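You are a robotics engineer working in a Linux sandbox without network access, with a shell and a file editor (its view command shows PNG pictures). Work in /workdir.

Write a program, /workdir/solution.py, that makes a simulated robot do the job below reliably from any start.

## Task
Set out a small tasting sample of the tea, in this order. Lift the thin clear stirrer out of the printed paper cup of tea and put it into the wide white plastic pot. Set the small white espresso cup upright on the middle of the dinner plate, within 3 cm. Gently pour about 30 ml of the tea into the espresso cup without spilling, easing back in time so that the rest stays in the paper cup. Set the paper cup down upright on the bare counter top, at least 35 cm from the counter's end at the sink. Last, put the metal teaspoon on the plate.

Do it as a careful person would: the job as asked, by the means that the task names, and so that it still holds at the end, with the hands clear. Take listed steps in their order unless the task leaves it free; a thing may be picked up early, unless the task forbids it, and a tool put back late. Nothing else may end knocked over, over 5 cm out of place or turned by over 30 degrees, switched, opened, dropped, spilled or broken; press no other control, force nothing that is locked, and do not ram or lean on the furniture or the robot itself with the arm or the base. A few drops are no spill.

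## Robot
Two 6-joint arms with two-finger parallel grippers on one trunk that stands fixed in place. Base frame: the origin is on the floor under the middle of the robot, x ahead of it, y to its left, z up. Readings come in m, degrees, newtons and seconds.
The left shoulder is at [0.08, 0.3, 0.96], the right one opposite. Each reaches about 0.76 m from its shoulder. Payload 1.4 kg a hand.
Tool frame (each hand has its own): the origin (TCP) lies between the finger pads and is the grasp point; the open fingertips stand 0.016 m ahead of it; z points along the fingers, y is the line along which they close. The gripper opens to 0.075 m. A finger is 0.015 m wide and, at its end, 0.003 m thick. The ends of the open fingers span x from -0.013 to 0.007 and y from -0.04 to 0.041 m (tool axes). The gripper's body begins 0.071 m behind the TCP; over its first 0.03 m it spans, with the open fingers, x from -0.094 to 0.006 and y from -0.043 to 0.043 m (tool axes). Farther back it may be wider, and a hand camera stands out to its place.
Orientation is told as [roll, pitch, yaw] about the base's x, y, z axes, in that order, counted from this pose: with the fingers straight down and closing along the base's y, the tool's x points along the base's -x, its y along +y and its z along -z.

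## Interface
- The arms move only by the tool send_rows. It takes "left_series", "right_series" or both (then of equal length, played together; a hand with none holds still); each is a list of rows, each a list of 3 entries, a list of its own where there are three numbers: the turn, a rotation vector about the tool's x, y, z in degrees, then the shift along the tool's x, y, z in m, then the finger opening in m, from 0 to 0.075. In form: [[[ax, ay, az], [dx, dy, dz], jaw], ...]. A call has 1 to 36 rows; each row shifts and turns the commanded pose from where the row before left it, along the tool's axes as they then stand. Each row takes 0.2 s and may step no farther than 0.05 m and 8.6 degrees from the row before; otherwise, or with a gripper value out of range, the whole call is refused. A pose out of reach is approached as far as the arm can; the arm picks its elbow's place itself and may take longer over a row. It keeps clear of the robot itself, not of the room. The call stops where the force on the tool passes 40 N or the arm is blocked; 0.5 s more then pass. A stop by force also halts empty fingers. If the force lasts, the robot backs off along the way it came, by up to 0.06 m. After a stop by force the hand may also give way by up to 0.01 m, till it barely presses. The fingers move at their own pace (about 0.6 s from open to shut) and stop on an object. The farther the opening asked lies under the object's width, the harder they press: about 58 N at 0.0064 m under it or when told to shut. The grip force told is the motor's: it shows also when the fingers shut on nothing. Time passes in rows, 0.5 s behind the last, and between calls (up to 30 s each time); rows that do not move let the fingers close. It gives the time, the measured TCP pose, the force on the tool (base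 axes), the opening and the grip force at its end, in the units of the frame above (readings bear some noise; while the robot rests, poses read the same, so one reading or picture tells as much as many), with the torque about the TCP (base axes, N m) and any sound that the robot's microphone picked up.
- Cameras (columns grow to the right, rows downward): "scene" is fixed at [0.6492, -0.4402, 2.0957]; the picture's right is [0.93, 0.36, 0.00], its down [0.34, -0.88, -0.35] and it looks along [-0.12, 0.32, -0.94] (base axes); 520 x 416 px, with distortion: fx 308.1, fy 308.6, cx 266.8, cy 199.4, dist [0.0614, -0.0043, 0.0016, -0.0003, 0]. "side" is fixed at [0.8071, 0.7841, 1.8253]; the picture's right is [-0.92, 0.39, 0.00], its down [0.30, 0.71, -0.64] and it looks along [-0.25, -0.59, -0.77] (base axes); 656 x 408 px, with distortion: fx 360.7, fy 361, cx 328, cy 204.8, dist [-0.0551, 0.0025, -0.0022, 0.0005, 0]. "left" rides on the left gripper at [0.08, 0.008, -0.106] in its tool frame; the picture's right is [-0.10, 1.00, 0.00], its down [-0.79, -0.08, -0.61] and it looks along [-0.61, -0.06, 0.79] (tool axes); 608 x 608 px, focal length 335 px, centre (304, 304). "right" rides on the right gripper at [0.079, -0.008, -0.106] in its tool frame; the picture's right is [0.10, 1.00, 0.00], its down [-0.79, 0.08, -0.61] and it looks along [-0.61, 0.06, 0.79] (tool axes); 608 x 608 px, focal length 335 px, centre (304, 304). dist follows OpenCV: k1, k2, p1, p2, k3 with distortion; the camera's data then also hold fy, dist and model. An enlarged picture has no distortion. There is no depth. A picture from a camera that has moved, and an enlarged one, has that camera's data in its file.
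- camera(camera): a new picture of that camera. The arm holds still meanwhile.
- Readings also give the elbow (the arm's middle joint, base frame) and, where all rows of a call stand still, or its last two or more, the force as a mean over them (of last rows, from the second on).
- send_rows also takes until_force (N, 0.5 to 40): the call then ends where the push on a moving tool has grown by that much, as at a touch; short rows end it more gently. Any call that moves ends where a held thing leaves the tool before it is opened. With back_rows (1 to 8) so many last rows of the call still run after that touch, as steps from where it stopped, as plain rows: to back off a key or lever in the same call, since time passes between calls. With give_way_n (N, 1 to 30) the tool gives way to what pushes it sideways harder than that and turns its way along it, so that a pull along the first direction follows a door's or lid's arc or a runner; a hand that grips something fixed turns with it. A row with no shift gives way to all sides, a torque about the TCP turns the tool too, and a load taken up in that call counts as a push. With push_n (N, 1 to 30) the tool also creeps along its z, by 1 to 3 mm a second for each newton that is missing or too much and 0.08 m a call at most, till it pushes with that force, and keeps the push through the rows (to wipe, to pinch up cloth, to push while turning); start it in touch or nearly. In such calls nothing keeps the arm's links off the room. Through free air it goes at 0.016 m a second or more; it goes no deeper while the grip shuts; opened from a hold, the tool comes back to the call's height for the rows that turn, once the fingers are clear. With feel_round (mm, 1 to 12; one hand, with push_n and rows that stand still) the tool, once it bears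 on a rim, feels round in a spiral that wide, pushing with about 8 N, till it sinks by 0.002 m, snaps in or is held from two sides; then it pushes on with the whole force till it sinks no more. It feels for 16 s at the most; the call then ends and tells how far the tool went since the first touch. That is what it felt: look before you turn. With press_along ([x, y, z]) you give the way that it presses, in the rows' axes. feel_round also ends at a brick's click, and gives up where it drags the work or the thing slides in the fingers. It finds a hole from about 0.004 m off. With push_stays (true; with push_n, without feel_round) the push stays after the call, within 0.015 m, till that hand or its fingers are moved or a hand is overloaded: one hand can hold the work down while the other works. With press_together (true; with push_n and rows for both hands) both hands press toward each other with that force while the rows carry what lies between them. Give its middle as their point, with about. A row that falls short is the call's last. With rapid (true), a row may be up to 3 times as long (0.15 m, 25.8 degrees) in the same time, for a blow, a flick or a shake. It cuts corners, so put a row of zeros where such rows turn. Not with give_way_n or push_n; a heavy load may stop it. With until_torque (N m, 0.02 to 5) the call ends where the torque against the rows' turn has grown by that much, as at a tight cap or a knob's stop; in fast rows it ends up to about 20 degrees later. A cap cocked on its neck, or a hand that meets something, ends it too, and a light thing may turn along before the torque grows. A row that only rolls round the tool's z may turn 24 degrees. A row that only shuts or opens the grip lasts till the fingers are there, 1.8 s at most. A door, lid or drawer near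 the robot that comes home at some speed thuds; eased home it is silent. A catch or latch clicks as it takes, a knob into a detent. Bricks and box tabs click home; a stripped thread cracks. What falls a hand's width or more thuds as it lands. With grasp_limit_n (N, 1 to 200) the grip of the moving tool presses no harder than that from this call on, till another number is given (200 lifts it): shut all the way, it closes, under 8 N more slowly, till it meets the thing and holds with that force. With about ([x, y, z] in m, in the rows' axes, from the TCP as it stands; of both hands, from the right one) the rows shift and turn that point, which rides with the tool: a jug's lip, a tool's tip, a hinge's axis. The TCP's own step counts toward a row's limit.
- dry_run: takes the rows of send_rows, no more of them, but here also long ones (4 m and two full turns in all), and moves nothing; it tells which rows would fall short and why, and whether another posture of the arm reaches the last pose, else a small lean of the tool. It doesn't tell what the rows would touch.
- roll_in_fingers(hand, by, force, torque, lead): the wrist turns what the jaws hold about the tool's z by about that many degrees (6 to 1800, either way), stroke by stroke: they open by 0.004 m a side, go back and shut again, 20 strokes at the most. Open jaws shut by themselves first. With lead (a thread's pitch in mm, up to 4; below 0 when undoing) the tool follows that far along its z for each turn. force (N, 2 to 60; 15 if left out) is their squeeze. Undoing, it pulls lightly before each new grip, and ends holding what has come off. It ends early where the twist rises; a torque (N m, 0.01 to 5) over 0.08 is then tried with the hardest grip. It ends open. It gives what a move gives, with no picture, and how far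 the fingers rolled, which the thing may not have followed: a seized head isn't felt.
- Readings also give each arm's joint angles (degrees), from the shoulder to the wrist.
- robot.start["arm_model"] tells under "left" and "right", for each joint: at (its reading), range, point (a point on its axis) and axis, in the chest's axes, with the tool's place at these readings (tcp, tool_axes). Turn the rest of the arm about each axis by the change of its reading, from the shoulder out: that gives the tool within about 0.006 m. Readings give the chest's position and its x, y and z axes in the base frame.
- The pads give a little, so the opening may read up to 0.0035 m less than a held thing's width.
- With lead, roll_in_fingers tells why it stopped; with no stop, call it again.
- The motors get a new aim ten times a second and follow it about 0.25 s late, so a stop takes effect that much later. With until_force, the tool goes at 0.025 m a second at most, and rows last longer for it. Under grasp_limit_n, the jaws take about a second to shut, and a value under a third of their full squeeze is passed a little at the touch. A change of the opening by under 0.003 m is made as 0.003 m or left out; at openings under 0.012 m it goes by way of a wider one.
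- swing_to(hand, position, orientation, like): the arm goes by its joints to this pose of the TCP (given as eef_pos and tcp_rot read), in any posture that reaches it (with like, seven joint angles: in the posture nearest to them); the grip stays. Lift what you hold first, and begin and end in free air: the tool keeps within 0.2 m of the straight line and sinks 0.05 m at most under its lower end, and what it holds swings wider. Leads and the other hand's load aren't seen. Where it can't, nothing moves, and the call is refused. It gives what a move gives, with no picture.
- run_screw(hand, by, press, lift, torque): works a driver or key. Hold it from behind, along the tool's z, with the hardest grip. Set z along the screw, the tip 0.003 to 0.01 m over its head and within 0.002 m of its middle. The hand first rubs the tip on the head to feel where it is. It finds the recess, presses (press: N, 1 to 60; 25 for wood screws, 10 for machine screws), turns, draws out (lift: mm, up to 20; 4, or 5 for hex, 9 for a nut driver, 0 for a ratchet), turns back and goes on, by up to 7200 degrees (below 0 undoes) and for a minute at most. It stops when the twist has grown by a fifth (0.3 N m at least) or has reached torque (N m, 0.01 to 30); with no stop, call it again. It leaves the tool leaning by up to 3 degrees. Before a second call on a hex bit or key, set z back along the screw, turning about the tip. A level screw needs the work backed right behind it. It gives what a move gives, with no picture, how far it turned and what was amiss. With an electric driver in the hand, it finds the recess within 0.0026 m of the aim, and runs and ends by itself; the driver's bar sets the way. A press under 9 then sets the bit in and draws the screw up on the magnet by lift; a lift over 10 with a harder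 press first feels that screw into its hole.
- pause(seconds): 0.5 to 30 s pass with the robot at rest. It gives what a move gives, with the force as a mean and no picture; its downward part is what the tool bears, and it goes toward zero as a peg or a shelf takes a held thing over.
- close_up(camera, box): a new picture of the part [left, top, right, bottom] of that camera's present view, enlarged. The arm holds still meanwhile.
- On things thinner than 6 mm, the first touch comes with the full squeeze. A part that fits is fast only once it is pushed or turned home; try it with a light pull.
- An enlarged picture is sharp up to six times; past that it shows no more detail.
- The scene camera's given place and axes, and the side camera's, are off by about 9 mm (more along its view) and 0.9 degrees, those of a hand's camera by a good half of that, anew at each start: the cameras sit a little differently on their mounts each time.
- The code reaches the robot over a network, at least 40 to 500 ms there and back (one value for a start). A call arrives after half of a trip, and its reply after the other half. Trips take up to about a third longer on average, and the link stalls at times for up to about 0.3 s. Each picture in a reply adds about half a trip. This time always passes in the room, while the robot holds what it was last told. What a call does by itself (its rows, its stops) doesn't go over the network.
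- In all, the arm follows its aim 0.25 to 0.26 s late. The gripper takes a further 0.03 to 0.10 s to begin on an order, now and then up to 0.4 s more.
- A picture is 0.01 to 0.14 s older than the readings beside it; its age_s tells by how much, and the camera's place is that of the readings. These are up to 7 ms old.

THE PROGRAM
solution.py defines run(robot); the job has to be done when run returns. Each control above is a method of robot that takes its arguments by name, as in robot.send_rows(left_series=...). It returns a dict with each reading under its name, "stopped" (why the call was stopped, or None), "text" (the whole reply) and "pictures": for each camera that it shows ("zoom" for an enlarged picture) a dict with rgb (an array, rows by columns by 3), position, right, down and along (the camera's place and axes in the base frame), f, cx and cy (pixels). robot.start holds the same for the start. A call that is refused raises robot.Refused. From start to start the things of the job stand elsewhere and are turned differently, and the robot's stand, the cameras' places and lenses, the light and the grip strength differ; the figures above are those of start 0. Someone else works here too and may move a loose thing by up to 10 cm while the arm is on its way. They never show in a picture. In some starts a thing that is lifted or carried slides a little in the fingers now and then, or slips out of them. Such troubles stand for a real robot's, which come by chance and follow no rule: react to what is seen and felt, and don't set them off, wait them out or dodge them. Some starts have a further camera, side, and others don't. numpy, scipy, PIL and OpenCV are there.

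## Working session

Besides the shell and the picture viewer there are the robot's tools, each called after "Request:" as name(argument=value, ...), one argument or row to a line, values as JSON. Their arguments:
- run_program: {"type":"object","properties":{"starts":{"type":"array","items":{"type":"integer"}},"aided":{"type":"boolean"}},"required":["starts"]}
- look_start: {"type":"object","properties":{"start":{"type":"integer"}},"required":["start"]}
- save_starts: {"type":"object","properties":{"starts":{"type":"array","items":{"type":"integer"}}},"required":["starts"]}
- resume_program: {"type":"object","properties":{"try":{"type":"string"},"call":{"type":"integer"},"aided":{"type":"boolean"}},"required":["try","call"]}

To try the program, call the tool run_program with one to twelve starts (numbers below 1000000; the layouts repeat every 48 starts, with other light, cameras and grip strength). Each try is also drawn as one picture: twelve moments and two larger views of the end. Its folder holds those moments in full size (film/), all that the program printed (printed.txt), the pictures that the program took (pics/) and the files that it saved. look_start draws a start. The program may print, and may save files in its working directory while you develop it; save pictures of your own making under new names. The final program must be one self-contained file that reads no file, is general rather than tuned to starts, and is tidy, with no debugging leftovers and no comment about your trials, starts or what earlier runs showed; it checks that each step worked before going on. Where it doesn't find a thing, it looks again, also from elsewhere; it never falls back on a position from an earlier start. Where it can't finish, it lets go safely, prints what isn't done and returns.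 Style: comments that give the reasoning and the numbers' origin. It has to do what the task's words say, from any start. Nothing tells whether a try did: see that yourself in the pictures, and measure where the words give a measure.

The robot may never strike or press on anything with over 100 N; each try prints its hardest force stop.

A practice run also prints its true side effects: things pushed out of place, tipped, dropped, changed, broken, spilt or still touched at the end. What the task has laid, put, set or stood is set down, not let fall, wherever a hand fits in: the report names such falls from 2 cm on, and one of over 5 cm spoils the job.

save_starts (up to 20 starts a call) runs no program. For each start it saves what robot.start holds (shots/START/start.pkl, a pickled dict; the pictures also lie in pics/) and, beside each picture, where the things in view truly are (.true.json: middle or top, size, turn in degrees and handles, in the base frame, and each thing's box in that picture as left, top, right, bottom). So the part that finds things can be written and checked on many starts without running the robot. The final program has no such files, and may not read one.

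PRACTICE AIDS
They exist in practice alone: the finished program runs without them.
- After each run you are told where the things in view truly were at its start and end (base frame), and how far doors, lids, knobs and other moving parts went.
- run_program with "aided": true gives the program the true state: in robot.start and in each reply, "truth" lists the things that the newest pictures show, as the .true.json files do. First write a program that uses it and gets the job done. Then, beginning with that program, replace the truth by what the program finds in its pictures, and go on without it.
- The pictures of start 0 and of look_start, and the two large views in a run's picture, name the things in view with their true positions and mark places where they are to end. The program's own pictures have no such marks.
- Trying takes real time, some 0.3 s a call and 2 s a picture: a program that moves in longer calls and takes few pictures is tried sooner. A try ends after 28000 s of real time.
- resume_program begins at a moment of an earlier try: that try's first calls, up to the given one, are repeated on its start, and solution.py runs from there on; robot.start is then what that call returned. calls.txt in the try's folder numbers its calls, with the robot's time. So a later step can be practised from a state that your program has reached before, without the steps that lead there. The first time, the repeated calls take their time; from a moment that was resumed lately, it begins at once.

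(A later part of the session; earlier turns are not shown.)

View /workdir/pics/m.jpg

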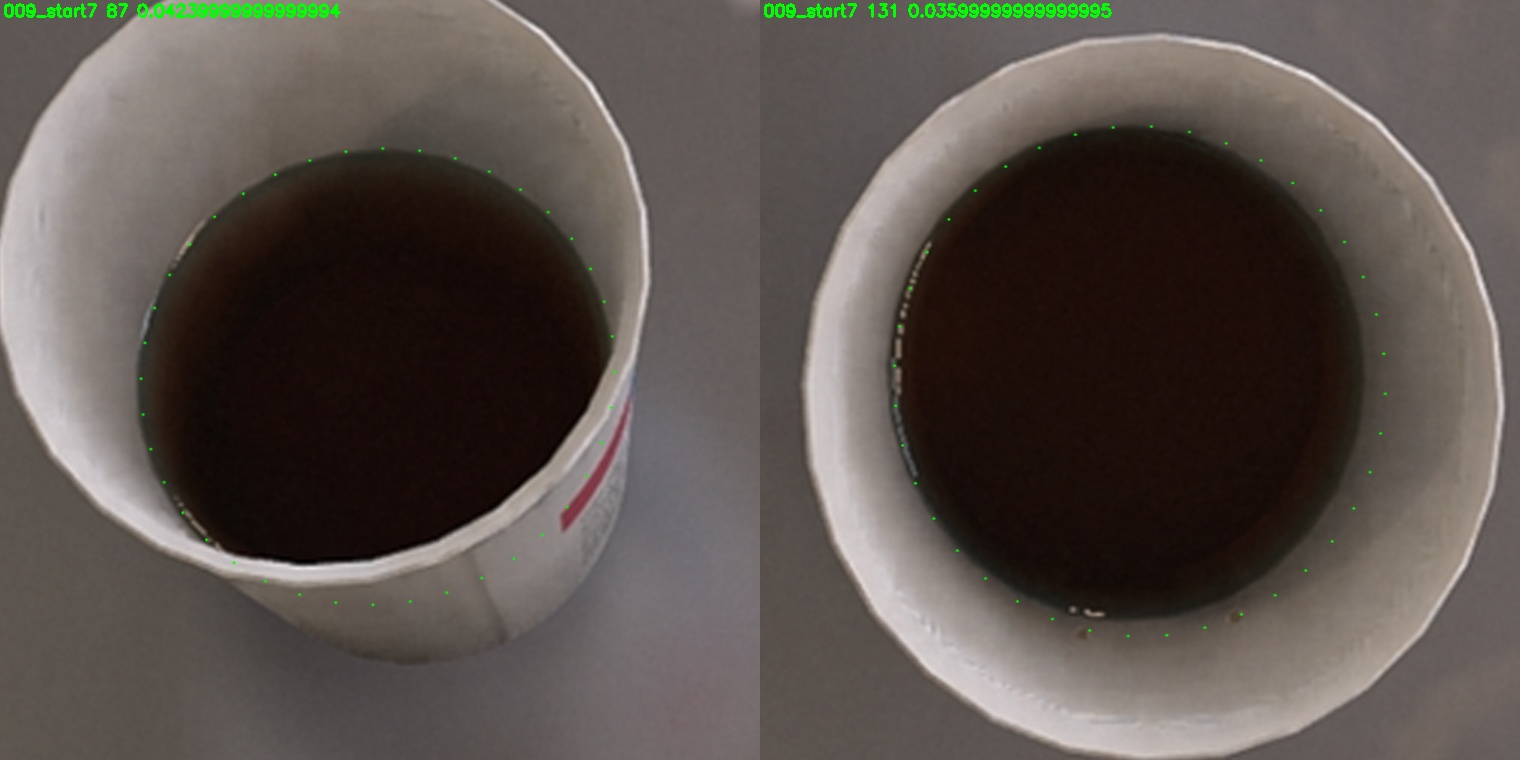

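```bash
cd /workdir && wc -l src/*.py && cat src/a_vision.py
```

```text
   248 src/a_vision.py
   222 src/b_things.py
   355 src/c_arm.py
   208 src/d_survey.py
   239 src/e_plan.py
   385 src/f_job.py
    42 src/p2.py
    96 src/p3.py
    48 src/p4.py
    60 src/probe_base.py
     1 src/truthtab.py
    47 src/z_debug.py
  1951 total
import copy

import cv2
import numpy as np
from scipy.spatial.transform import Rotation

# ---------------------------------------------------------------------------- geometry
# Lengths are in metres, angles in degrees. A pose is a 4 x 4 matrix; most functions
# also take stacks of them, so that thousands of candidates are weighed at once.

UP = np.array([0.0, 0.0, 1.0])
COUNTER = 0.85                              # height of the counter top over the floor
FINGERS_DOWN = np.diag([-1.0, 1.0, -1.0])   # the tool's axes at roll = pitch = yaw = 0


class Trouble(Exception):
    """A step went wrong in a way that a fresh look and another attempt may mend."""


def unit(v):
    return v / np.linalg.norm(v, axis=-1, keepdims=True)


def turn(rotvec):
    """Rotation matrices from rotation vectors in radians."""
    rotvec = np.asarray(rotvec, float)
    return Rotation.from_rotvec(rotvec.reshape(-1, 3)).as_matrix().reshape(rotvec.shape + (3,))


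def rotvec_of(matrix):
    return Rotation.from_matrix(matrix.reshape(-1, 3, 3)).as_rotvec().reshape(matrix.shape[:-1])


def about(axis, degrees):
    """Rotation matrices about the x (0), y (1) or z (2) axis."""
    return turn(np.radians(degrees)[..., None] * np.eye(3)[axis])


def heading(degrees):
    a = np.radians(degrees)
    return np.stack([np.cos(a), np.sin(a), 0 * a], -1)


def bearing(v):
    return np.degrees(np.arctan2(v[..., 1], v[..., 0]))


def wrap(degrees):
    return (degrees + 180) % 360 - 180


def rigid(rotation=np.eye(3), place=np.zeros(3)):
    place = np.asarray(place, float)
    pose = np.zeros(np.broadcast_shapes(rotation.shape[:-2], place.shape[:-1]) + (4, 4))
    pose[..., :3, :3], pose[..., :3, 3], pose[..., 3, 3] = rotation, place, 1
    return pose


def shifted(pose, by):
    return rigid(pose[..., :3, :3], pose[..., :3, 3] + by)


def carry(pose, points):
    """Points (n x 3) of a pose's own frame in the frame that the pose is told in."""
    return points @ np.swapaxes(pose[..., :3, :3], -1, -2) + pose[..., None, :3, 3]


def pointing(azimuth, pitch):
    """Tool axes with the fingers `pitch` under the horizontal and closing level."""
    return about(2, azimuth) @ about(1, np.asarray(pitch) - 90.0) @ FINGERS_DOWN


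def tilt_of(pose):
    return np.degrees(np.arccos(np.clip(pose[..., 2, 2], -1, 1)))


def combinations(*choices):
    """Every combination of the choices, as one flat array for each."""
    return [g.ravel() for g in np.meshgrid(*[np.asarray(c, float) for c in choices], indexing="ij")]


# ---------------------------------------------------------------------------- pictures

class View:
    """A picture with its camera. `clear` is zero where the picture is not to be used."""

    def __init__(self, picture):
        self.rgb = picture["rgb"]
        self.size = np.array(self.rgb.shape[1::-1])
        self.eye = np.asarray(picture["position"], float)
        self.axes = np.array([picture["right"], picture["down"], picture["along"]], float)
        self.focal = np.array([picture["f"], picture.get("fy", picture["f"])], float)
        self.centre = np.array([picture["cx"], picture["cy"]], float) - 0.5   # to pixel indices
        self.dist = picture.get("dist")
        lab = cv2.cvtColor(self.rgb.astype(np.float32) / 255, cv2.COLOR_RGB2Lab)
        self.lab = cv2.GaussianBlur(lab, (0, 0), 0.8)
        self.clear = np.ones(self.rgb.shape[:2], np.float32)

    def moved(self, pose):
        """The same picture with its camera told in another frame."""
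        other = copy.copy(self)
        other.eye = pose[:3, :3] @ self.eye + pose[:3, 3]
        other.axes = self.axes @ pose[:3, :3].T
        return other

    def project(self, points):
        c = (points - self.eye) @ self.axes.T
        xy = np.clip(c[..., :2] / np.maximum(c[..., 2:], 1e-4), -3, 3)
        if self.dist is not None:
            k1, k2, p1, p2, k3 = self.dist
            x, y = xy[..., 0], xy[..., 1]
            r2 = np.minimum(x * x + y * y, 2)
            k = 1 + r2 * (k1 + r2 * (k2 + r2 * k3))
            xy = np.stack([x * k + 2 * p1 * x * y + p2 * (r2 + 2 * x * x),
                           y * k + 2 * p2 * x * y + p1 * (r2 + 2 * y * y)], -1)
        return xy * self.focal + self.centre

    def on_level(self, px, height):
        """Where the rays through these pixels of an undistorted picture meet a level plane."""
        rays = np.insert((px - self.centre) / self.focal, 2, 1, axis=-1) @ self.axes
        return self.eye + rays * (height - self.eye[2]) / rays[..., 2:]

    def without(self, *hulls, rim=3):
        """The same picture with the convex hull of each point set, plus `rim` pixels, masked."""
        other = copy.copy(self)
        other.clear = self.clear.copy()
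        for points in hulls:
            points = points[(points - self.eye) @ self.axes[2] > 0.01]
            if len(points) > 2:
                hull = cv2.convexHull(self.project(points).round().astype(np.int32))
                cv2.fillConvexPoly(other.clear, hull, 0)
                cv2.polylines(other.clear, [hull], True, 0, 2 * rim + 1)
        return other


def sample(image, px):
    """Bilinear values of the image at pixel places (... x n x 2); zero outside it."""
    rows = px.reshape(-1, px.shape[-2], 2).astype(np.float32)
    step = 30000   # cv2.remap takes under 32768 rows
    out = [cv2.remap(image, rows[k:k + step], None, cv2.INTER_LINEAR) for k in range(0, len(rows), step)]
    return np.concatenate(out).reshape(px.shape[:-1] + image.shape[2:])


# An outline is a pair of arrays: points, and the direction of the edge at each of them.

def join(outlines):
    return tuple(np.concatenate(part) for part in zip(*outlines))


def placed(outline, pose):
    return carry(pose, outline[0]), outline[1] @ np.swapaxes(pose[..., :3, :3], -1, -2)


def circle(radius, height, count):
    radial = heading((np.arange(count) + 0.5) * 360 / count)
    return radius * radial + height * UP, np.cross(UP, radial)


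def polyline(corners, counts):
    parts = []
    for a, b, n in zip(corners[:-1], corners[1:], counts):
        share = (np.arange(n)[:, None] + 0.5) / n
        parts.append((a + share * (b - a), unit(b - a) + 0 * share))
    return join(parts)


def band(line, half_width, eye):
    """The two edges of a thin rod along the outline `line`, as seen from `eye`."""
    points, along = line
    side = half_width * unit(np.cross(along, eye - points))
    return np.concatenate([points + side, points - side], -2), np.concatenate([along, along], -2)


def pixel_normals(view, outline):
    px = view.project(outline[0])
    along = unit(view.project(outline[0] + 1e-4 * outline[1]) - px + 1e-12)
    return px, along[..., ::-1] * [1, -1]


def doubled(v):
    """Directions as doubled angles, so that light-on-dark and dark-on-light edges agree."""
    return np.stack([v[..., 0] ** 2 - v[..., 1] ** 2, 2 * v[..., 0] * v[..., 1]], -1)


def edge_field(view, blur):
    """The edges' doubled directions. Their length saturates at about one Lab unit a pixel,
    so a faint true edge counts like a loud one."""
    lab = cv2.GaussianBlur(view.lab, (0, 0), blur)
    slope = np.stack([cv2.Sobel(lab, -1, dx, 1 - dx, scale=blur / 8) for dx in (1, 0)], -1)
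    return doubled(slope).sum(2) * (view.clear / ((slope ** 2).sum((2, 3)) + 1.0))[..., None]


def agreement(view, field, outline):
    """How well each point of the outline lies on an edge that runs its way (-1 to 1)."""
    px, normal = pixel_normals(view, outline)
    return (sample(field, px) * doubled(normal)).sum(-1)


def edge_match(view, outline, shifts, blur):
    """The mean agreement of the outline when moved by each of the (small) shifts."""
    field, across = edge_field(view, blur), doubled(pixel_normals(view, outline)[1])
    scores = [(sample(field, view.project(outline[0] + part[:, None])) * across).sum(-1).mean(-1)
              for part in np.array_split(shifts, len(shifts) // 4000 + 1)]
    return np.concatenate(scores)


def nearest_edges(view, px, normal, reach):
    """Offset and weight of the likeliest edge within `reach` pixels across each outline point."""
    grid = px[:, None] + np.arange(-reach - 2, reach + 3.0)[:, None] * normal[:, None]
    side = 1.5 * normal[:, None, ::-1] * [1, -1]
    lab = sum(sample(view.lab, grid + k * side) for k in (-1, 0, 1)) / 3
    clear = np.minimum(sample(view.clear, grid + side), sample(view.clear, grid - side)) > 0.99
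    step = np.linalg.norm(lab[:, 2:] - lab[:, :-2], axis=-1) / 2 * (clear[:, 2:] & clear[:, :-2])
    before, here, after = step[:, :-2], step[:, 1:-1], step[:, 2:]
    offsets = np.arange(-reach, reach + 1.0)
    worth = (here > before) * (here >= after) * (before > 0) * (after > 0) * here ** 2 / (here ** 2 + 1)
    best = np.argmax(worth * np.exp(-(offsets / reach) ** 2), axis=1)
    i = np.arange(len(px)), best
    fine = 0.5 * (before[i] - after[i]) / np.minimum(before[i] - 2 * here[i] + after[i], -1e-6)
    seen = clear[:, reach + 2]
    return offsets[best] + np.clip(fine, -0.5, 0.5), worth[i] * seen, seen


def fit(view, outline_at, start, spread, reaches=(6, 4, 3, 2, 2)):
    """Finds the x, expected within about `spread` of zero, that lays outline_at(x) on the edges.

    Returns x, how well each point found its edge (0 to 1) and which points were in sight.
    """
    x, spread = np.array(start, float), np.asarray(spread, float)
    for reach in reaches:
        px, normal = pixel_normals(view, outline_at(x))
        offset, weight, seen = nearest_edges(view, px, normal, reach)
        slope = np.stack([((view.project(outline_at(x + d)[0]) - px) * normal).sum(1)
                          for d in 0.01 * np.diag(spread)], 1) / 0.01
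        z = np.zeros(len(x))
        for _ in range(6):
            # Neighbouring points share their errors, so each counts as a quarter of a one-pixel reading.
            w = 0.25 * weight / (1 + ((offset - slope @ z) / (0.35 * reach)) ** 2) ** 2
            z = np.linalg.solve((slope.T * w) @ slope + np.eye(len(x)), (slope.T * w) @ offset - x / spread)
        x = x + z * spread
    return x, weight * (np.abs(offset - slope @ z) < 1.5), seen


def box_of_shifts(view, across, step, depth=0.0, depth_step=1.0):
    """Shifts on a grid in the camera's axes."""
    side = np.arange(-round(across / step), round(across / step) + 1) * step
    deep = np.arange(-round(depth / depth_step), round(depth / depth_step) + 1) * depth_step
    return np.stack(combinations(side, side, deep), 1) @ view.axes
```

```bash
cd /workdir && cat src/b_things.py src/c_arm.py
```

```text
# ---------------------------------------------------------------------------- the things
# Shapes were measured in enlarged pictures and agree with the things' overall sizes to 1 mm.
# A thing's own frame has its origin under its middle, z up; `pose` is where it is believed to be.

FINGERTIP = np.array([0.007, 0.0, 0.016])   # the corner that is lowest when the fingers slant down


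class Thing:
    name, pose = "", None
    radius = 0.0      # of the circle that it fills on the counter
    turns = (0.0,)    # the turns about z that a search has to try
    hull = None       # points whose convex hull encloses it
    seen = False      # whether the last look found it,
    view = None       # and in which close-up
    sure = 0.55       # the share of its edges that has to show; look-alikes reach 0.35

    opening, parting = 0.075, 0.075   # between the fingers on the way in, and on the way out
    shut, squeeze = 0.0, 20           # the opening asked and the newtons allowed in the grip
    widths = (-1, 1)                  # what such a grip can read
    approach = (0.0, 0.0)             # how far back and up from the grasp the last straight move begins

    @property
    def place(self):
        return self.pose[:3, 3]

    def outline(self, eye):
        """Its edges in its own frame, as seen from `eye` in that frame."""
        raise NotImplementedError

    def edges(self, eye, pose=None):
        """Its edges in the room, as seen from `eye`."""
        pose = self.pose if pose is None else pose
        return placed(self.outline(pose[:3, :3].T @ (eye - pose[:3, 3])), pose)

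    def sign(self):
        """Outlines that show from every side and all have to be there, for searching the counter."""
        return [self.outline(UP)]

    def grasps(self):
        """Tool poses that can take it, its pose in the tool's frame after each, and a cost for each."""
        raise NotImplementedError

    def posts(self):
        """Upright cylinders (x, y, radius, top) that enclose it where it stands."""
        return [(x, y, 0.006, z) for x, y, z in carry(self.pose, self.hull)]


class Vessel(Thing):
    """A round vessel; `profile` lists (outer radius, height) from its foot to its rim."""
    profile = None
    wall = 0.0        # the rim's thickness
    inset = 0.0       # how far within the profile its hollow lies,
    floor = 0.003     # and how high that begins
    give = 0.0        # the share by which each newton of grip narrows it

    def __init__(self):
        self.radius, self.height = self.profile[-1]
        self.hull = np.vstack([circle(self.inside(z) + self.inset, z, 16)[0] for z in np.linspace(0, self.height, 9)])

    def inside(self, height):
        return np.interp(height, self.profile[:, 1], self.profile[:, 0]) - self.inset

    def holds(self, level, tilt=0.0):
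        """Millilitres under a level surface that meets the wall's low side at this height."""
        z, step = np.linspace(self.floor, level, 400, retstep=True)
        r = self.inside(z)
        # Each slice is wet beyond a chord, whose distance from the axis shrinks toward the floor.
        chord = np.clip((self.inside(level) - (level - z) / np.tan(np.radians(tilt) + 1e-9)) / r, -1, 1)
        return 1e6 * step * (r * r * (np.arccos(chord) - chord * np.sqrt(1 - chord ** 2))).sum()

    def tilt_that_leaves(self, millilitres):
        tilts = np.arange(85.0, 0, -1)
        return np.interp(millilitres, [self.holds(self.height, t) for t in tilts], tilts)

    def outline(self, eye):
        steps = np.diff(self.profile, axis=0)
        normals = np.vstack([[0, -1], unit(np.c_[steps[:, 1], -steps[:, 0]]), [0, 1]])
        parts = []
        for k, (r, z) in enumerate(self.profile):
            points, along = circle(r, z, int(r / 0.0005))   # a point every 3 mm
            out = np.cross(along, UP)
            below, above = (((n[0] * out + n[1] * UP) * (eye - points)).sum(1) > 0 for n in normals[k:k + 2])
            if k == len(steps):
                # On the near side the rim shows against the inside, so its inner edge is the clear one.
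                points = points - self.wall * out * (below & above)[:, None]
                shows = below | above
            else:
                shows = below != above
                parts += self.flanks(eye, k, normals[k + 1])
            parts.append((points[shows], along[shows]))
        return join(parts)

    def flanks(self, eye, k, normal):
        """The two lines along which the view grazes the wall between rings k and k + 1."""
        (r0, z0), (r1, z1) = self.profile[k:k + 2]
        cos = (normal[0] * r0 - normal[1] * (eye[2] - z0)) / (normal[0] * np.hypot(*eye[:2]) + 1e-9)
        if abs(cos) >= 1:
            return []
        lines = [np.array([r0 * out + z0 * UP, r1 * out + z1 * UP])
                 for out in heading(bearing(eye) + np.array([1, -1]) * np.degrees(np.arccos(cos)))]
        return [polyline(ends, [int(np.linalg.norm(np.cross(ends[1] - ends[0], unit(eye))) / 0.003) + 1])
                for ends in lines]

    def sign(self):
        return [circle(self.radius, self.height, 72)]

    def shows(self, points, eye):
        """Which points in or over it an eye above sees clear of the rim."""
        over_rim = points[..., 2] - self.place[2] - self.height
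        at_rim = points - (eye - points) * (over_rim / (eye - points)[..., 2])[..., None]
        out = np.linalg.norm((at_rim - self.place)[..., :2], axis=-1) - self.radius
        return (out < -self.wall - 0.0015) | ((out > 0.0015) & (over_rim > 0))

    def posts(self):
        return [(*self.place[:2], self.radius, self.place[2] + self.height)]


class Pot(Vessel):
    name, profile, wall, inset = "plastic pot", np.array([(0.036, 0), (0.0452, 0.0615)]), 0.0025, 0.0025


class PaperCup(Vessel):
    name, profile, wall, inset = "paper cup", np.array([(0.0234, 0), (0.0348, 0.0884)]), 0.0008, 0.0022
    give = 0.0097
    # It is 64.5 mm wide at the pads and yields 1.6 N a millimetre, so 56 mm asks for about 11 N.
    shut, widths, approach = 0.056, (0.05, 0.068), (0.065, 0.01)

    def grasps(self):
        """From the side, with the fingers flat enough to leave the front of the rim free to pour.
        The flatter grasp is higher up, for the camera under the hand. Its x then points ahead."""
        azimuth, pitch = combinations(np.arange(0, 360, 7.5), [25, 30])
        own = rigid(pointing(0.0, pitch), [-0.006, 0, 0] + np.interp(pitch, [25, 30], [0.057, 0.052])[:, None] * UP)
        return rigid(about(2, azimuth), self.place) @ own, np.linalg.inv(own), 0.3 * (pitch < 30)


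class EspressoCup(Vessel):
    """Its handle, 7 mm thick, lies along its own x and reaches 51 mm from the axis."""
    name, wall, inset = "espresso cup", 0.0034, 0.0039
    profile = np.array([(0.0176, 0), (0.0278, 0.0204), (0.0308, 0.0556)])
    handle = polyline(np.array([[0.033, 0, 0.0455], [0.042, 0, 0.0465], [0.0475, 0, 0.039],
                                [0.0455, 0, 0.027], [0.037, 0, 0.02]]), [6, 5, 4, 3])
    widths, approach = (0.052, 0.064), (0.045, 0.035)

    def grasps(self):
        """Round its body, with the handle between the fingers or well ahead of their tips."""
        azimuth, pitch = combinations(np.r_[-48:49:6, 156:205:6], [28, 32, 37, 43, 50])
        height = np.interp(pitch, [28, 37], [0.048, 0.04])
        own = rigid(pointing(azimuth, pitch), height[:, None] * UP - 0.004 * heading(azimuth))
        near_finger = np.where(azimuth < 90, azimuth / 48, (azimuth - 180) / 24)
        return self.pose @ own, np.linalg.inv(own), 0.3 * near_finger ** 4 + 0.1 * ((pitch - 38) / 10) ** 2

    def posts(self):
        return super().posts() + [(*(self.place + out * self.pose[:3, 0])[:2], 0.005, self.place[2] + 0.05)
                                  for out in (0.036, 0.046)]


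class Plate(Thing):
    name, radius, height = "dinner plate", 0.12, 0.024
    floor = 0.005   # height of its flat middle
    hull = circle(radius, 0.02, 24)[0]

    def outline(self, eye):
        """Its edge and both sides of the blue line."""
        return join([circle(0.1197, 0.0201, 120), circle(0.1113, 0.0195, 70), circle(0.1073, 0.0191, 70)])

    def surface(self, points, radius=0.0):
        """How high it stands within `radius` of these points: flat out to 72 mm, then a raised border."""
        out = np.linalg.norm((points - self.place)[..., :2], axis=-1)
        out = np.clip(self.radius, out - radius, out + radius)
        return COUNTER + np.interp(out, [0.072, 0.088, 0.12, 0.125], [self.floor, 0.017, 0.023, 0])

    def posts(self):
        return []


class Spoon(Thing):
    """140 mm long with its bowl toward its own x; the handle arches up to the neck."""
    name, radius, turns = "teaspoon", 0.02, np.arange(0, 360, 6.0)
    side = np.array([[-0.07, 0.002, 0.003], [-0.066, 0.0045, 0.003], [-0.045, 0.0045, 0.002],
                     [-0.02, 0.0037, 0.007], [0.0, 0.003, 0.011], [0.022, 0.0023, 0.013]])
    bowl = heading(np.arange(-160, 161, 20.0)) @ [[0.0225, 0, -0.002], [0, 0.0145, 0], [0, 0, 0]] + [0.0475, 0, 0.0095]
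    hull = np.vstack([side, side * [1, -1, 1], bowl[::2], [[0.0475, 0, 0.0]]])
    opening, parting, widths, approach = 0.034, 0.022, (0.001, 0.012), (0.01, 0.04)
    sure = 0.48       # it mirrors the counter, so stretches of its edge fade

    def sign(self):
        return [join([polyline(self.side * [1, y, 1], [1, 10, 12, 10, 10]) for y in (1, -1)]),
                polyline(self.bowl, [3] * 16)]

    def outline(self, eye):
        return join(self.sign())

    def grasps(self):
        """Near its balance, from either end, with the fingertips down on the counter. Fingers that
        come askew turn it into line as they shut, so its grip is the same as without."""
        end, along, askew, pitch = combinations([0, 180], [-0.004, -0.02], [-30, -15, 0, 15, 30], [40, 45, 52, 60, 70, 80])
        pinch, axes = along[:, None] * [1, 0, 0], pointing(end, pitch)
        own = rigid(axes, -axes @ FINGERTIP - 0.003 * heading(end))
        return (self.pose @ rigid(about(2, askew), pinch) @ own, np.linalg.inv(shifted(own, pinch)),
                0.1 * ((pitch - 60) / 20) ** 2 + 0.6 * (askew / 30) ** 2 + 0.3 * (along < -0.01))


class Stirrer(Thing):
    """A strip 115 x 6 x 2 mm. Its origin is its foot, its z runs along it, its y lies level."""
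    name, length = "stirrer", 0.115
    hull = np.linspace(0, length, 13)[:, None] * UP
    opening, parting, squeeze, approach = 0.07, 0.025, 15, (0.05, 0.03)
    vessel = None     # what it stands in

    def grasps(self):
        """By its top, over the cup's mouth, about the way that it leans. Fingers that come askew
        meet over its foot and sweep its top along the rim, so that the foot does not shove the cup."""
        askew, pitch = combinations(np.arange(-45, 46, 7.5), [20, 28, 35, 45])
        azimuth, slant = bearing(self.pose[:3, 2]) + askew, tilt_of(self.pose)
        sweep = self.length * np.sin(np.radians(slant)) * np.sin(np.radians(askew))
        excess = sweep - np.clip(sweep, -0.022, 0.022)   # the open fingers have to pass it with 13 mm to spare
        held = rigid(about(2, azimuth) @ about(1, slant), self.place - excess[:, None] * heading(azimuth + 90))
        pinch = held[:, :3, 3] + (self.length - 0.003) * held[:, :3, 2] - 0.004 * heading(azimuth)
        tools = rigid(pointing(azimuth, pitch), pinch)
        return tools, np.linalg.inv(tools) @ held, 0.8 * (askew / 45) ** 2 + 0.2 * ((pitch - 35) / 15) ** 2


# ---------------------------------------------------------------------------- the arms
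# Link sizes are those of robot.start["arm_model"], reduced to a closed form: a turntable, three
# parallel hinges and a wrist whose last two axes meet.
SHOULDER_OUT, UPPER_ARM, FOREARM, FOREARM_BEND, WRIST_LINK = 0.02, 0.2639, 0.2522, 13.78, 0.074
WRIST = np.array([-0.044, 0.0, -0.1663])   # where the last two axes meet, in the tool's frame
LINK_RADIUS, OPEN = 0.04, 0.075

# The hand as balls (x, y, z, radius) in the tool's frame, from side views of it. A finger's y
# counts from its pad. The hand's camera is a 2 cm cube on a rod and hangs lowest when the fingers point ahead.
FINGER_BALLS = np.array([
    [0.005, 0.001, 0.014, 0.002], [-0.004, 0.001, 0.014, 0.002], [0.003, 0.003, -0.002, 0.004],
    [-0.014, 0.003, 0.0, 0.004], [0.0, 0.006, -0.02, 0.007], [-0.026, 0.006, -0.02, 0.007],
    [-0.004, 0.012, -0.048, 0.012], [-0.035, 0.012, -0.046, 0.012], [-0.06, 0.012, -0.056, 0.011],
    [-0.082, 0.012, -0.061, 0.01]])
BODY_BALLS = np.array(
    [[x, y, -0.083, 0.016] for x in (-0.008, -0.044, -0.08) for y in (-0.032, 0, 0.032)]
    + [[-0.044, 0, -0.125, 0.033], [-0.044, 0, -0.166, 0.042], [0.092, 0, -0.122, 0.016]]
    + [[x, 0, -0.126, 0.008] for x in (0.0, 0.025, 0.05, 0.07)])

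# A finger's silhouette in the hand's camera: outer edge, tip, inner edge.
FINGER_EDGE = np.array([[0.007, 0.0197, -0.04], [0.007, 0.0076, -0.011], [0.007, 0.0027, 0.016],
                        [0.007, 0.0001, 0.016], [-0.006, 0.0001, 0.0157], [-0.031, 0.0009, -0.015],
                        [-0.0433, 0.0017, -0.03]])
FINGER_BASE = np.array([[x, y, -0.062] for x in (0.008, -0.06) for y in (0.0, 0.027)])
PALM = np.array([[x, y, z] for x in (0.008, -0.09) for y in (-0.066, 0.066) for z in (-0.063, -0.09)])


def both_fingers(points, opening):
    out = points + np.eye(points.shape[1])[1] * opening / 2
    return out, out * (1 - 2 * np.eye(points.shape[1])[1])


def straight(start, end, count=12):
    """Poses along a straight line and an even turn, both ends included."""
    share = np.linspace(0, 1, count)[:, None]
    spin = rotvec_of(start[:3, :3].T @ end[:3, :3])
    return rigid(start[:3, :3] @ turn(share * spin), start[:3, 3] + share * (end[:3, 3] - start[:3, 3]))


def backed(poses, back, up):
    """Tool poses drawn back level, against the way that the fingers point, and raised."""
    ahead = (poses[..., :3, 2] - 0.2 * poses[..., :3, 0]) * [1, 1, 0]   # x tells when the fingers point down
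    return shifted(poses, up * UP - back * unit(ahead))


class Arm:
    """One arm. Its poses are told in the frame of the map; `offset` and `twist` say how the
    tool truly lies against its readings, and each look through the hand's camera renews them."""

    def __init__(self, cell, side):
        self.cell, self.side = cell, side
        self.sign = 1 if side == "right" else -1
        model, chest = cell.robot.start["arm_model"][side], cell.robot.start["chest position"]
        self.root = np.array([*model["point"][0][:2], model["point"][1][2]]) + chest
        self.limits = np.delete(model["range"], 2, axis=0)   # the third entry is no joint
        self.offset, self.twist = np.zeros(3), np.eye(3)
        self.usual = None          # offset and twist at the first look
        self.mount = None          # correction of the camera's place on the hand, once measured
        self.command = self.reading()
        self.jaw = OPEN
        self.exit = None           # how far back and up it has to go to be clear of a thing
< truncated lines 286-322 >
... SHOULDER_OUT + WRIST_LINK * np.sin(np.radians(dip))
        high = wrist[..., 2] + WRIST_LINK * np.cos(np.radians(dip))
        span = np.hypot(out, high)
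        bend = np.arccos(np.clip((span ** 2 - UPPER_ARM ** 2 - FOREARM ** 2) / (2 * UPPER_ARM * FOREARM), -1, 1))
        shoulder = np.degrees(np.arctan2(out, high)
                              - np.arctan2(FOREARM * np.sin(bend), UPPER_ARM + FOREARM * np.cos(bend)))
        elbow = np.degrees(bend) + FOREARM_BEND
        joints = np.stack([self.sign * swing, shoulder, elbow, dip + 180 - shoulder - elbow,
                           90 - self.sign * sideways, self.sign * bearing(rest[..., :, 0])], -1)
        slack = np.minimum(joints - self.limits[:, 0], self.limits[:, 1] - joints).min(-1)
        # Near the turntable's axis, and with the wrist bent far aside, small moves need fast joints.
        return joints, np.minimum.reduce([slack, 1000 * (UPPER_ARM + FOREARM - span), 72 - np.abs(sideways),
                                          1000 * (np.hypot(wrist[..., 0], wrist[..., 1]) - 0.13)])

    def skeleton(self, joints):
        """Shoulder, elbow, end of the forearm and wrist (... x 4 x 3), by the readings."""
        lean = np.radians(np.cumsum(joints[..., 1:4], -1) - [0, FOREARM_BEND, 0])
        lengths = np.array([UPPER_ARM, FOREARM, WRIST_LINK])
        out, high = (np.insert(np.cumsum(lengths * f(lean), -1), 0, 0, axis=-1) for f in (np.sin, np.cos))
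        radial = heading(self.sign * joints[..., :1])
        return self.root + (out + SHOULDER_OUT)[..., None] * radial + high[..., None] * UP

    def forward(self, joints):
        axes = (about(2, self.sign * joints[..., 0]) @ about(1, joints[..., 1:4].sum(-1) - 180)
                @ about(0, self.sign * (90 - joints[..., 4])) @ FINGERS_DOWN @ about(2, self.sign * joints[..., 5]))
        return self.from_readings(rigid(axes, self.skeleton(joints)[..., 3, :] - axes @ WRIST))

    def around(self, start, end, count=16):
        """A path that is straight as seen from the turntable; it keeps an upright load upright."""
        swings = np.linspace(*(self.azimuth_of(p[:3, 3]) for p in (start, end)), count)
        table = rigid(about(2, swings), self.root)
        return table @ straight(np.linalg.inv(table[0]) @ start, np.linalg.inv(table[-1]) @ end, count)

    def by_joints(self, start, end, count=16):
        path = self.forward(np.linspace(self.solve(start)[0], self.solve(end)[0], count))
        return np.concatenate([start[None], path[1:-1], end[None]])

    def facing(self, azimuth, radius, height, pitch):
        """A tool pose that points straight away from the turntable."""
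        return rigid(pointing(azimuth, pitch), self.root * [1, 1, 0] + radius * heading(azimuth) + height * UP)

    def balls(self, poses, opening, grips=None, load=None):
        """Balls (... x n x 4) that stand for the hand, its load and the arm's links at these poses."""
        own = np.vstack([*both_fingers(FINGER_BALLS, opening), BODY_BALLS])
        bones = self.skeleton(self.solve(poses)[0]) + self.offset
        links = [bones[..., k, :] + share * (bones[..., k + 1, :] - bones[..., k, :])
                 for k, count in enumerate((5, 5, 2)) for share in np.arange(count) / count]
        middles, radii = [carry(poses, own[:, :3]), np.stack(links, -2)], [own[:, 3], [LINK_RADIUS] * len(links)]
        if grips is not None:
            hull = (load or self.load).hull
            middles, radii = middles + [carry(poses @ grips, hull)], radii + [[0.001] * len(hull)]
        middles = np.concatenate(middles, -2)
        return np.concatenate([middles, np.concatenate(radii)[:, None] + 0 * middles[..., :1]], -1)

    # -- moving

    def send(self, commands, **options):
        """Plays poses, told as readings, one to a row; returns why it stopped, or None."""
        for first in range(0, len(commands), 36):
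            chain = np.concatenate([self.command[None], commands[first:first + 36]])
            steps = np.linalg.inv(chain[:-1]) @ chain[1:]
            rows = [[np.degrees(rotvec_of(s[:3, :3])).tolist(), s[:3, 3].tolist(), self.jaw] for s in steps]
            reply = self.cell.call("send_rows", **{f"{self.side}_series": rows}, **options)
            self.command = chain[-1]
            if reply["stopped"] or "out of reach" in reply["text"]:
                self.command = self.reading()   # the robot, too, drops the rest of its aim
                return reply["stopped"] or "out of reach"
        return None

    def follow(self, path, speed, spin, keep_lag):
        """Runs along a path that begins at the tool, easing in and out, at up to m/s and degrees/s.

        The soft joints leave the tool some millimetres off its command. A long move ends with the
        command on the path; keep_lag carries the present lag along, which suits short moves.
        """
        path = self.to_readings(path)
        spins = rotvec_of(np.swapaxes(path[:-1, :3, :3], 1, 2) @ path[1:, :3, :3])
        moves = np.diff(path[:, :3, 3], axis=0)
        joint_moves = np.abs(np.diff(self.solve(self.from_readings(path))[0], axis=0)).max(1)
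        seconds = np.maximum.reduce([np.linalg.norm(moves, axis=1) / speed, joint_moves / 70,
                                     np.degrees(np.linalg.norm(spins, axis=1)) / spin]) + 1e-6
        clock = np.r_[0, np.cumsum(seconds)]
        count = int(np.ceil(clock[-1] / 0.2)) + 2
        pace = np.minimum(np.minimum(np.arange(1, count + 1), np.arange(count, 0, -1)) / 3, 1)
        pace = np.minimum(pace * max(1, clock[-1] / 0.2 / pace.sum()), 1)
        share = np.cumsum(pace) / pace.sum()
        at = np.interp(share * clock[-1], clock, np.arange(len(path)))
        k = np.minimum(at.astype(int), len(moves) - 1)
        part = (at - k)[:, None]
        poses = rigid(path[k, :3, :3] @ turn(part * spins[k]), path[k, :3, 3] + part * moves[k])
        left = np.ones((count, 1)) if keep_lag else 1 - share[:, None]
        lag_turn = rotvec_of(path[0, :3, :3].T @ self.command[:3, :3])
        commands = rigid(poses[:, :3, :3] @ turn(left * lag_turn),
                         poses[:, :3, 3] + left * (self.command[:3, 3] - path[0, :3, 3]))
        return self.send(commands)

    def go(self, path, speed, spin, keep_lag=False):
        """A move that has to get through."""
        stopped = self.follow(path, speed, spin, keep_lag)
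        if self.load is not None and not self.holding():
            raise Trouble(f"the {self.load.name} has slipped out of the fingers")
        if stopped and stopped != "out of reach":
            raise Trouble(f"the {self.side} arm was stopped: {stopped}")

    def slide(self, goal, speed=0.08, spin=25.0, keep_lag=False):
        self.go(straight(self.pose, goal), speed, spin, keep_lag)

    def touch_down(self, goal):
        """Comes down on the goal and feels for the surface: there the tool stops following its command."""
        self.slide(goal, 0.04)
        stalls = 0
        for _ in range(8):
            before = self.pose[2, 3]
            self.slide(shifted(self.pose, -0.004 * UP), keep_lag=True)
            stalls = stalls + 1 if before - self.pose[2, 3] < 0.0015 else 0
            # Friction alone can swallow a step or two, so a stall well above the goal has to last.
            if stalls > (0 if self.pose[2, 3] < goal[2, 3] + 0.003 else 2):
                return
        raise Trouble(f"the {self.side} hand finds nothing under it")

    def settle(self, goal, within=0.002, tries=3):
        """Works the command against the joints' friction till the tool is at the goal."""
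        for _ in range(tries):
            miss = np.linalg.inv(self.pose) @ goal
            if np.linalg.norm(miss[:3, 3]) < within and np.linalg.norm(rotvec_of(miss[:3, :3])) < 0.025:
                return
            self.slide(goal, keep_lag=True)

    def set_jaw(self, opening, **options):
        self.jaw = float(opening)
        self.send(self.command[None], **options)
        return self.told("gripper_width")

    def holding(self):
        """Whether the fingers still feel their load."""
        low, high = self.load.widths
        return low < self.told("gripper_width") < high and self.told("gripper_force") > 3

    # -- looking

    def picture(self):
        """A picture of the hand's camera, told in the tool's frame."""
        view = View(self.cell.call("camera", camera=self.side)["pictures"][self.side])
        view = view.moved(np.linalg.inv(self.reading()))
        if self.mount is None:
            self.mount = self.measure_mount(view)
        return view.moved(self.mount).without(PALM)

    def past_fingers(self, view):
        """Such a picture told in the map, with the fingers and their load masked."""
        hulls = list(both_fingers(np.vstack([FINGER_EDGE, FINGER_BASE]), self.told("gripper_width")))
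        if self.load is not None:
            hulls.append(carry(self.grip, self.load.hull))
        return view.without(*hulls).moved(self.pose)

    def measure_mount(self, view):
        """The camera sits up to 1 cm off its given place; the fingers in its picture tell where."""
        points, along = polyline(FINGER_EDGE, [20, 12, 4, 8, 14, 10])
        outline = np.vstack(both_fingers(points, self.told("gripper_width"))), np.vstack(both_fingers(along, 0))
        shifts = box_of_shifts(view, 0.014, 0.001, 0.014, 0.002)
        start = np.r_[shifts[edge_match(view, outline, shifts, 1.2).argmax()], 0, 0, 0]
        x, found, _ = fit(view, lambda x: placed(outline, rigid(turn(x[3:]), x[:3])), start,
                          [0.006] * 3 + [0.008] * 3, (4, 3, 2, 2))
        if found.mean() < 0.7:
            raise Trouble(f"the {self.side} camera does not show its fingers")
        return np.linalg.inv(rigid(turn(x[3:]), x[:3]))

    def sight(self, view, thing, others, doubt, twist_doubt=1.2):
        """Finds how the tool truly lies by laying the map's things on a picture of its camera.

        `thing` decides where the hand is, within `doubt` of the present belief; the others help
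        with its tilt. Returns whether the thing was there; if not, nothing is changed.
        """
        view, tcp = self.past_fingers(view), self.pose[:3, 3]
        things = [thing] + [t for t in others if t is not thing]
        outlines = [self.in_sight(view, t, things) for t in things]
        if len(outlines[0][0]) < 25:
            return False
        owner = np.concatenate([np.full(len(o[0]), k) for k, o in enumerate(outlines)])
        points, along = join(outlines)

        def error(x):   # a shift, and a turn about the TCP
            return shifted(rigid(turn(x[3:6]), x[:3]) @ rigid(place=-tcp), tcp)

        def outline_at(x):   # each of the others may stand a little off its place in the map
            own = np.pad(x[6:].reshape(-1, 2), ((1, 0), (0, 1)))
            return placed((points + own[owner], along), error(x))

        # The map's heights are exact, so up and down only the arm's own few millimetres are in doubt.
        spread = [doubt, doubt, 0.005] + [np.radians(twist_doubt)] * 3 + [0.002] * (2 * len(things) - 2)
        shifts = box_of_shifts(view, doubt, doubt / 12, doubt, doubt / 3)
        match = edge_match(view, outlines[0], shifts, 1.5) - 0.03 * (shifts ** 2).sum(1) / doubt ** 2
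        x = fit(view, lambda x: placed(outlines[0], error(x)), np.r_[shifts[match.argmax()], 0, 0, 0],
                spread[:6], (8, 6, 4))[0]
        # A round thing leaves the turn about its axis open: try which one suits the others.
        x, field = np.pad(x, (0, len(spread) - 6)), edge_field(view, 2.0)
        spin = np.r_[np.cross(UP, tcp - thing.place), UP, np.zeros(len(spread) - 6)] * np.radians(twist_doubt)
        x = x + spin * max(np.linspace(-2.5, 2.5, 21),
                           key=lambda k: agreement(view, field, outline_at(x + k * spin)).sum() - 2 * k * k)
        x, found, seen = fit(view, outline_at, x, spread, (6, 4, 3, 2, 2))
        share = found[owner == 0].sum() / max(seen[owner == 0].sum(), 20)
        true = np.linalg.inv(error(x)) @ self.pose
        self.cell.note("sight", self, view, outline_at(x), thing, share, true)  # DEBUG
        if share < 0.4 or np.linalg.norm(true[:3, 3] - tcp) > 2 * doubt:
            return False
        reading = self.reading()
        self.offset, self.twist = true[:3, 3] - reading[:3, 3], reading[:3, :3].T @ true[:3, :3]
        return True

    def misses(self, view, thing, others):
        """Whether a picture plainly shows that the thing is not where the map has it."""
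        view = self.past_fingers(view)
        outline = self.in_sight(view, thing, others)
        return len(outline[0]) > 40 and edge_match(view, outline, box_of_shifts(view, 0.004, 0.001), 1.2).max() < 0.2

    @staticmethod
    def in_sight(view, thing, things):
        """The part of a thing's outline that neither the hand nor a nearer vessel hides."""
        def distance(t):
            return np.linalg.norm(t.place - view.eye)

        nearer = [carry(t.pose, t.hull) for t in things if isinstance(t, Vessel) and t is not thing
                  and (distance(t) < distance(thing) or not isinstance(thing, Vessel))]
        points, along = thing.edges(view.eye)
        shows = sample(view.without(*nearer).clear, view.project(points)) > 0.99
        shows &= (points - view.eye) @ view.axes[2] > 0.02
        return points[shows], along[shows]

    def check_grip(self, view):
        """Measures how the held vessel sits in the fingers; returns whether it was seen there."""
        points, along = self.load.edges(view.eye, self.grip)
        outline = points * [1, 1 - self.load.give * self.told("gripper_force"), 1], along

        def slip(x):
            return rigid(turn(x[3:]), x[:3])

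        def fitted(start, spread):
            x, found, seen = fit(view, lambda x: placed(outline, slip(x)), start, spread, (4, 3, 2, 2))
            return found.sum() / max(seen.sum(), 20), x

        share, x = fitted(np.zeros(6), [0.002, 0.002, 0.002, 0.03, 0.03, 0.03])
        if share < 0.7:
            # Between the pads it can slide and swing about their common axis, but hardly otherwise.
            slides = np.stack(combinations(np.arange(-12, 13) * 0.0015, [-0.002, 0, 0.002], np.arange(-5, 6) * 0.003), 1)
            tries = []
            for swing in np.radians(np.arange(-21, 22, 3)):
                match = edge_match(view, placed(outline, rigid(turn([0, swing, 0]))), slides, 1.5)
                match -= 0.03 * ((slides ** 2).sum(1) / 0.015 ** 2 + (swing / 0.3) ** 2)
                tries.append((match.max(), *slides[match.argmax()], 0, swing, 0))
            slid = fitted(max(tries)[1:], [0.008, 0.002, 0.008, 0.03, 0.15, 0.03])
            if slid[0] > share + 0.08:
                share, x = slid
        self.cell.note("grip", self, view, placed(outline, slip(x)), self.load, share, slip(x))  # DEBUG
        if share > 0.4:
            self.grip = slip(x) @ self.grip
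        return share > 0.4
```

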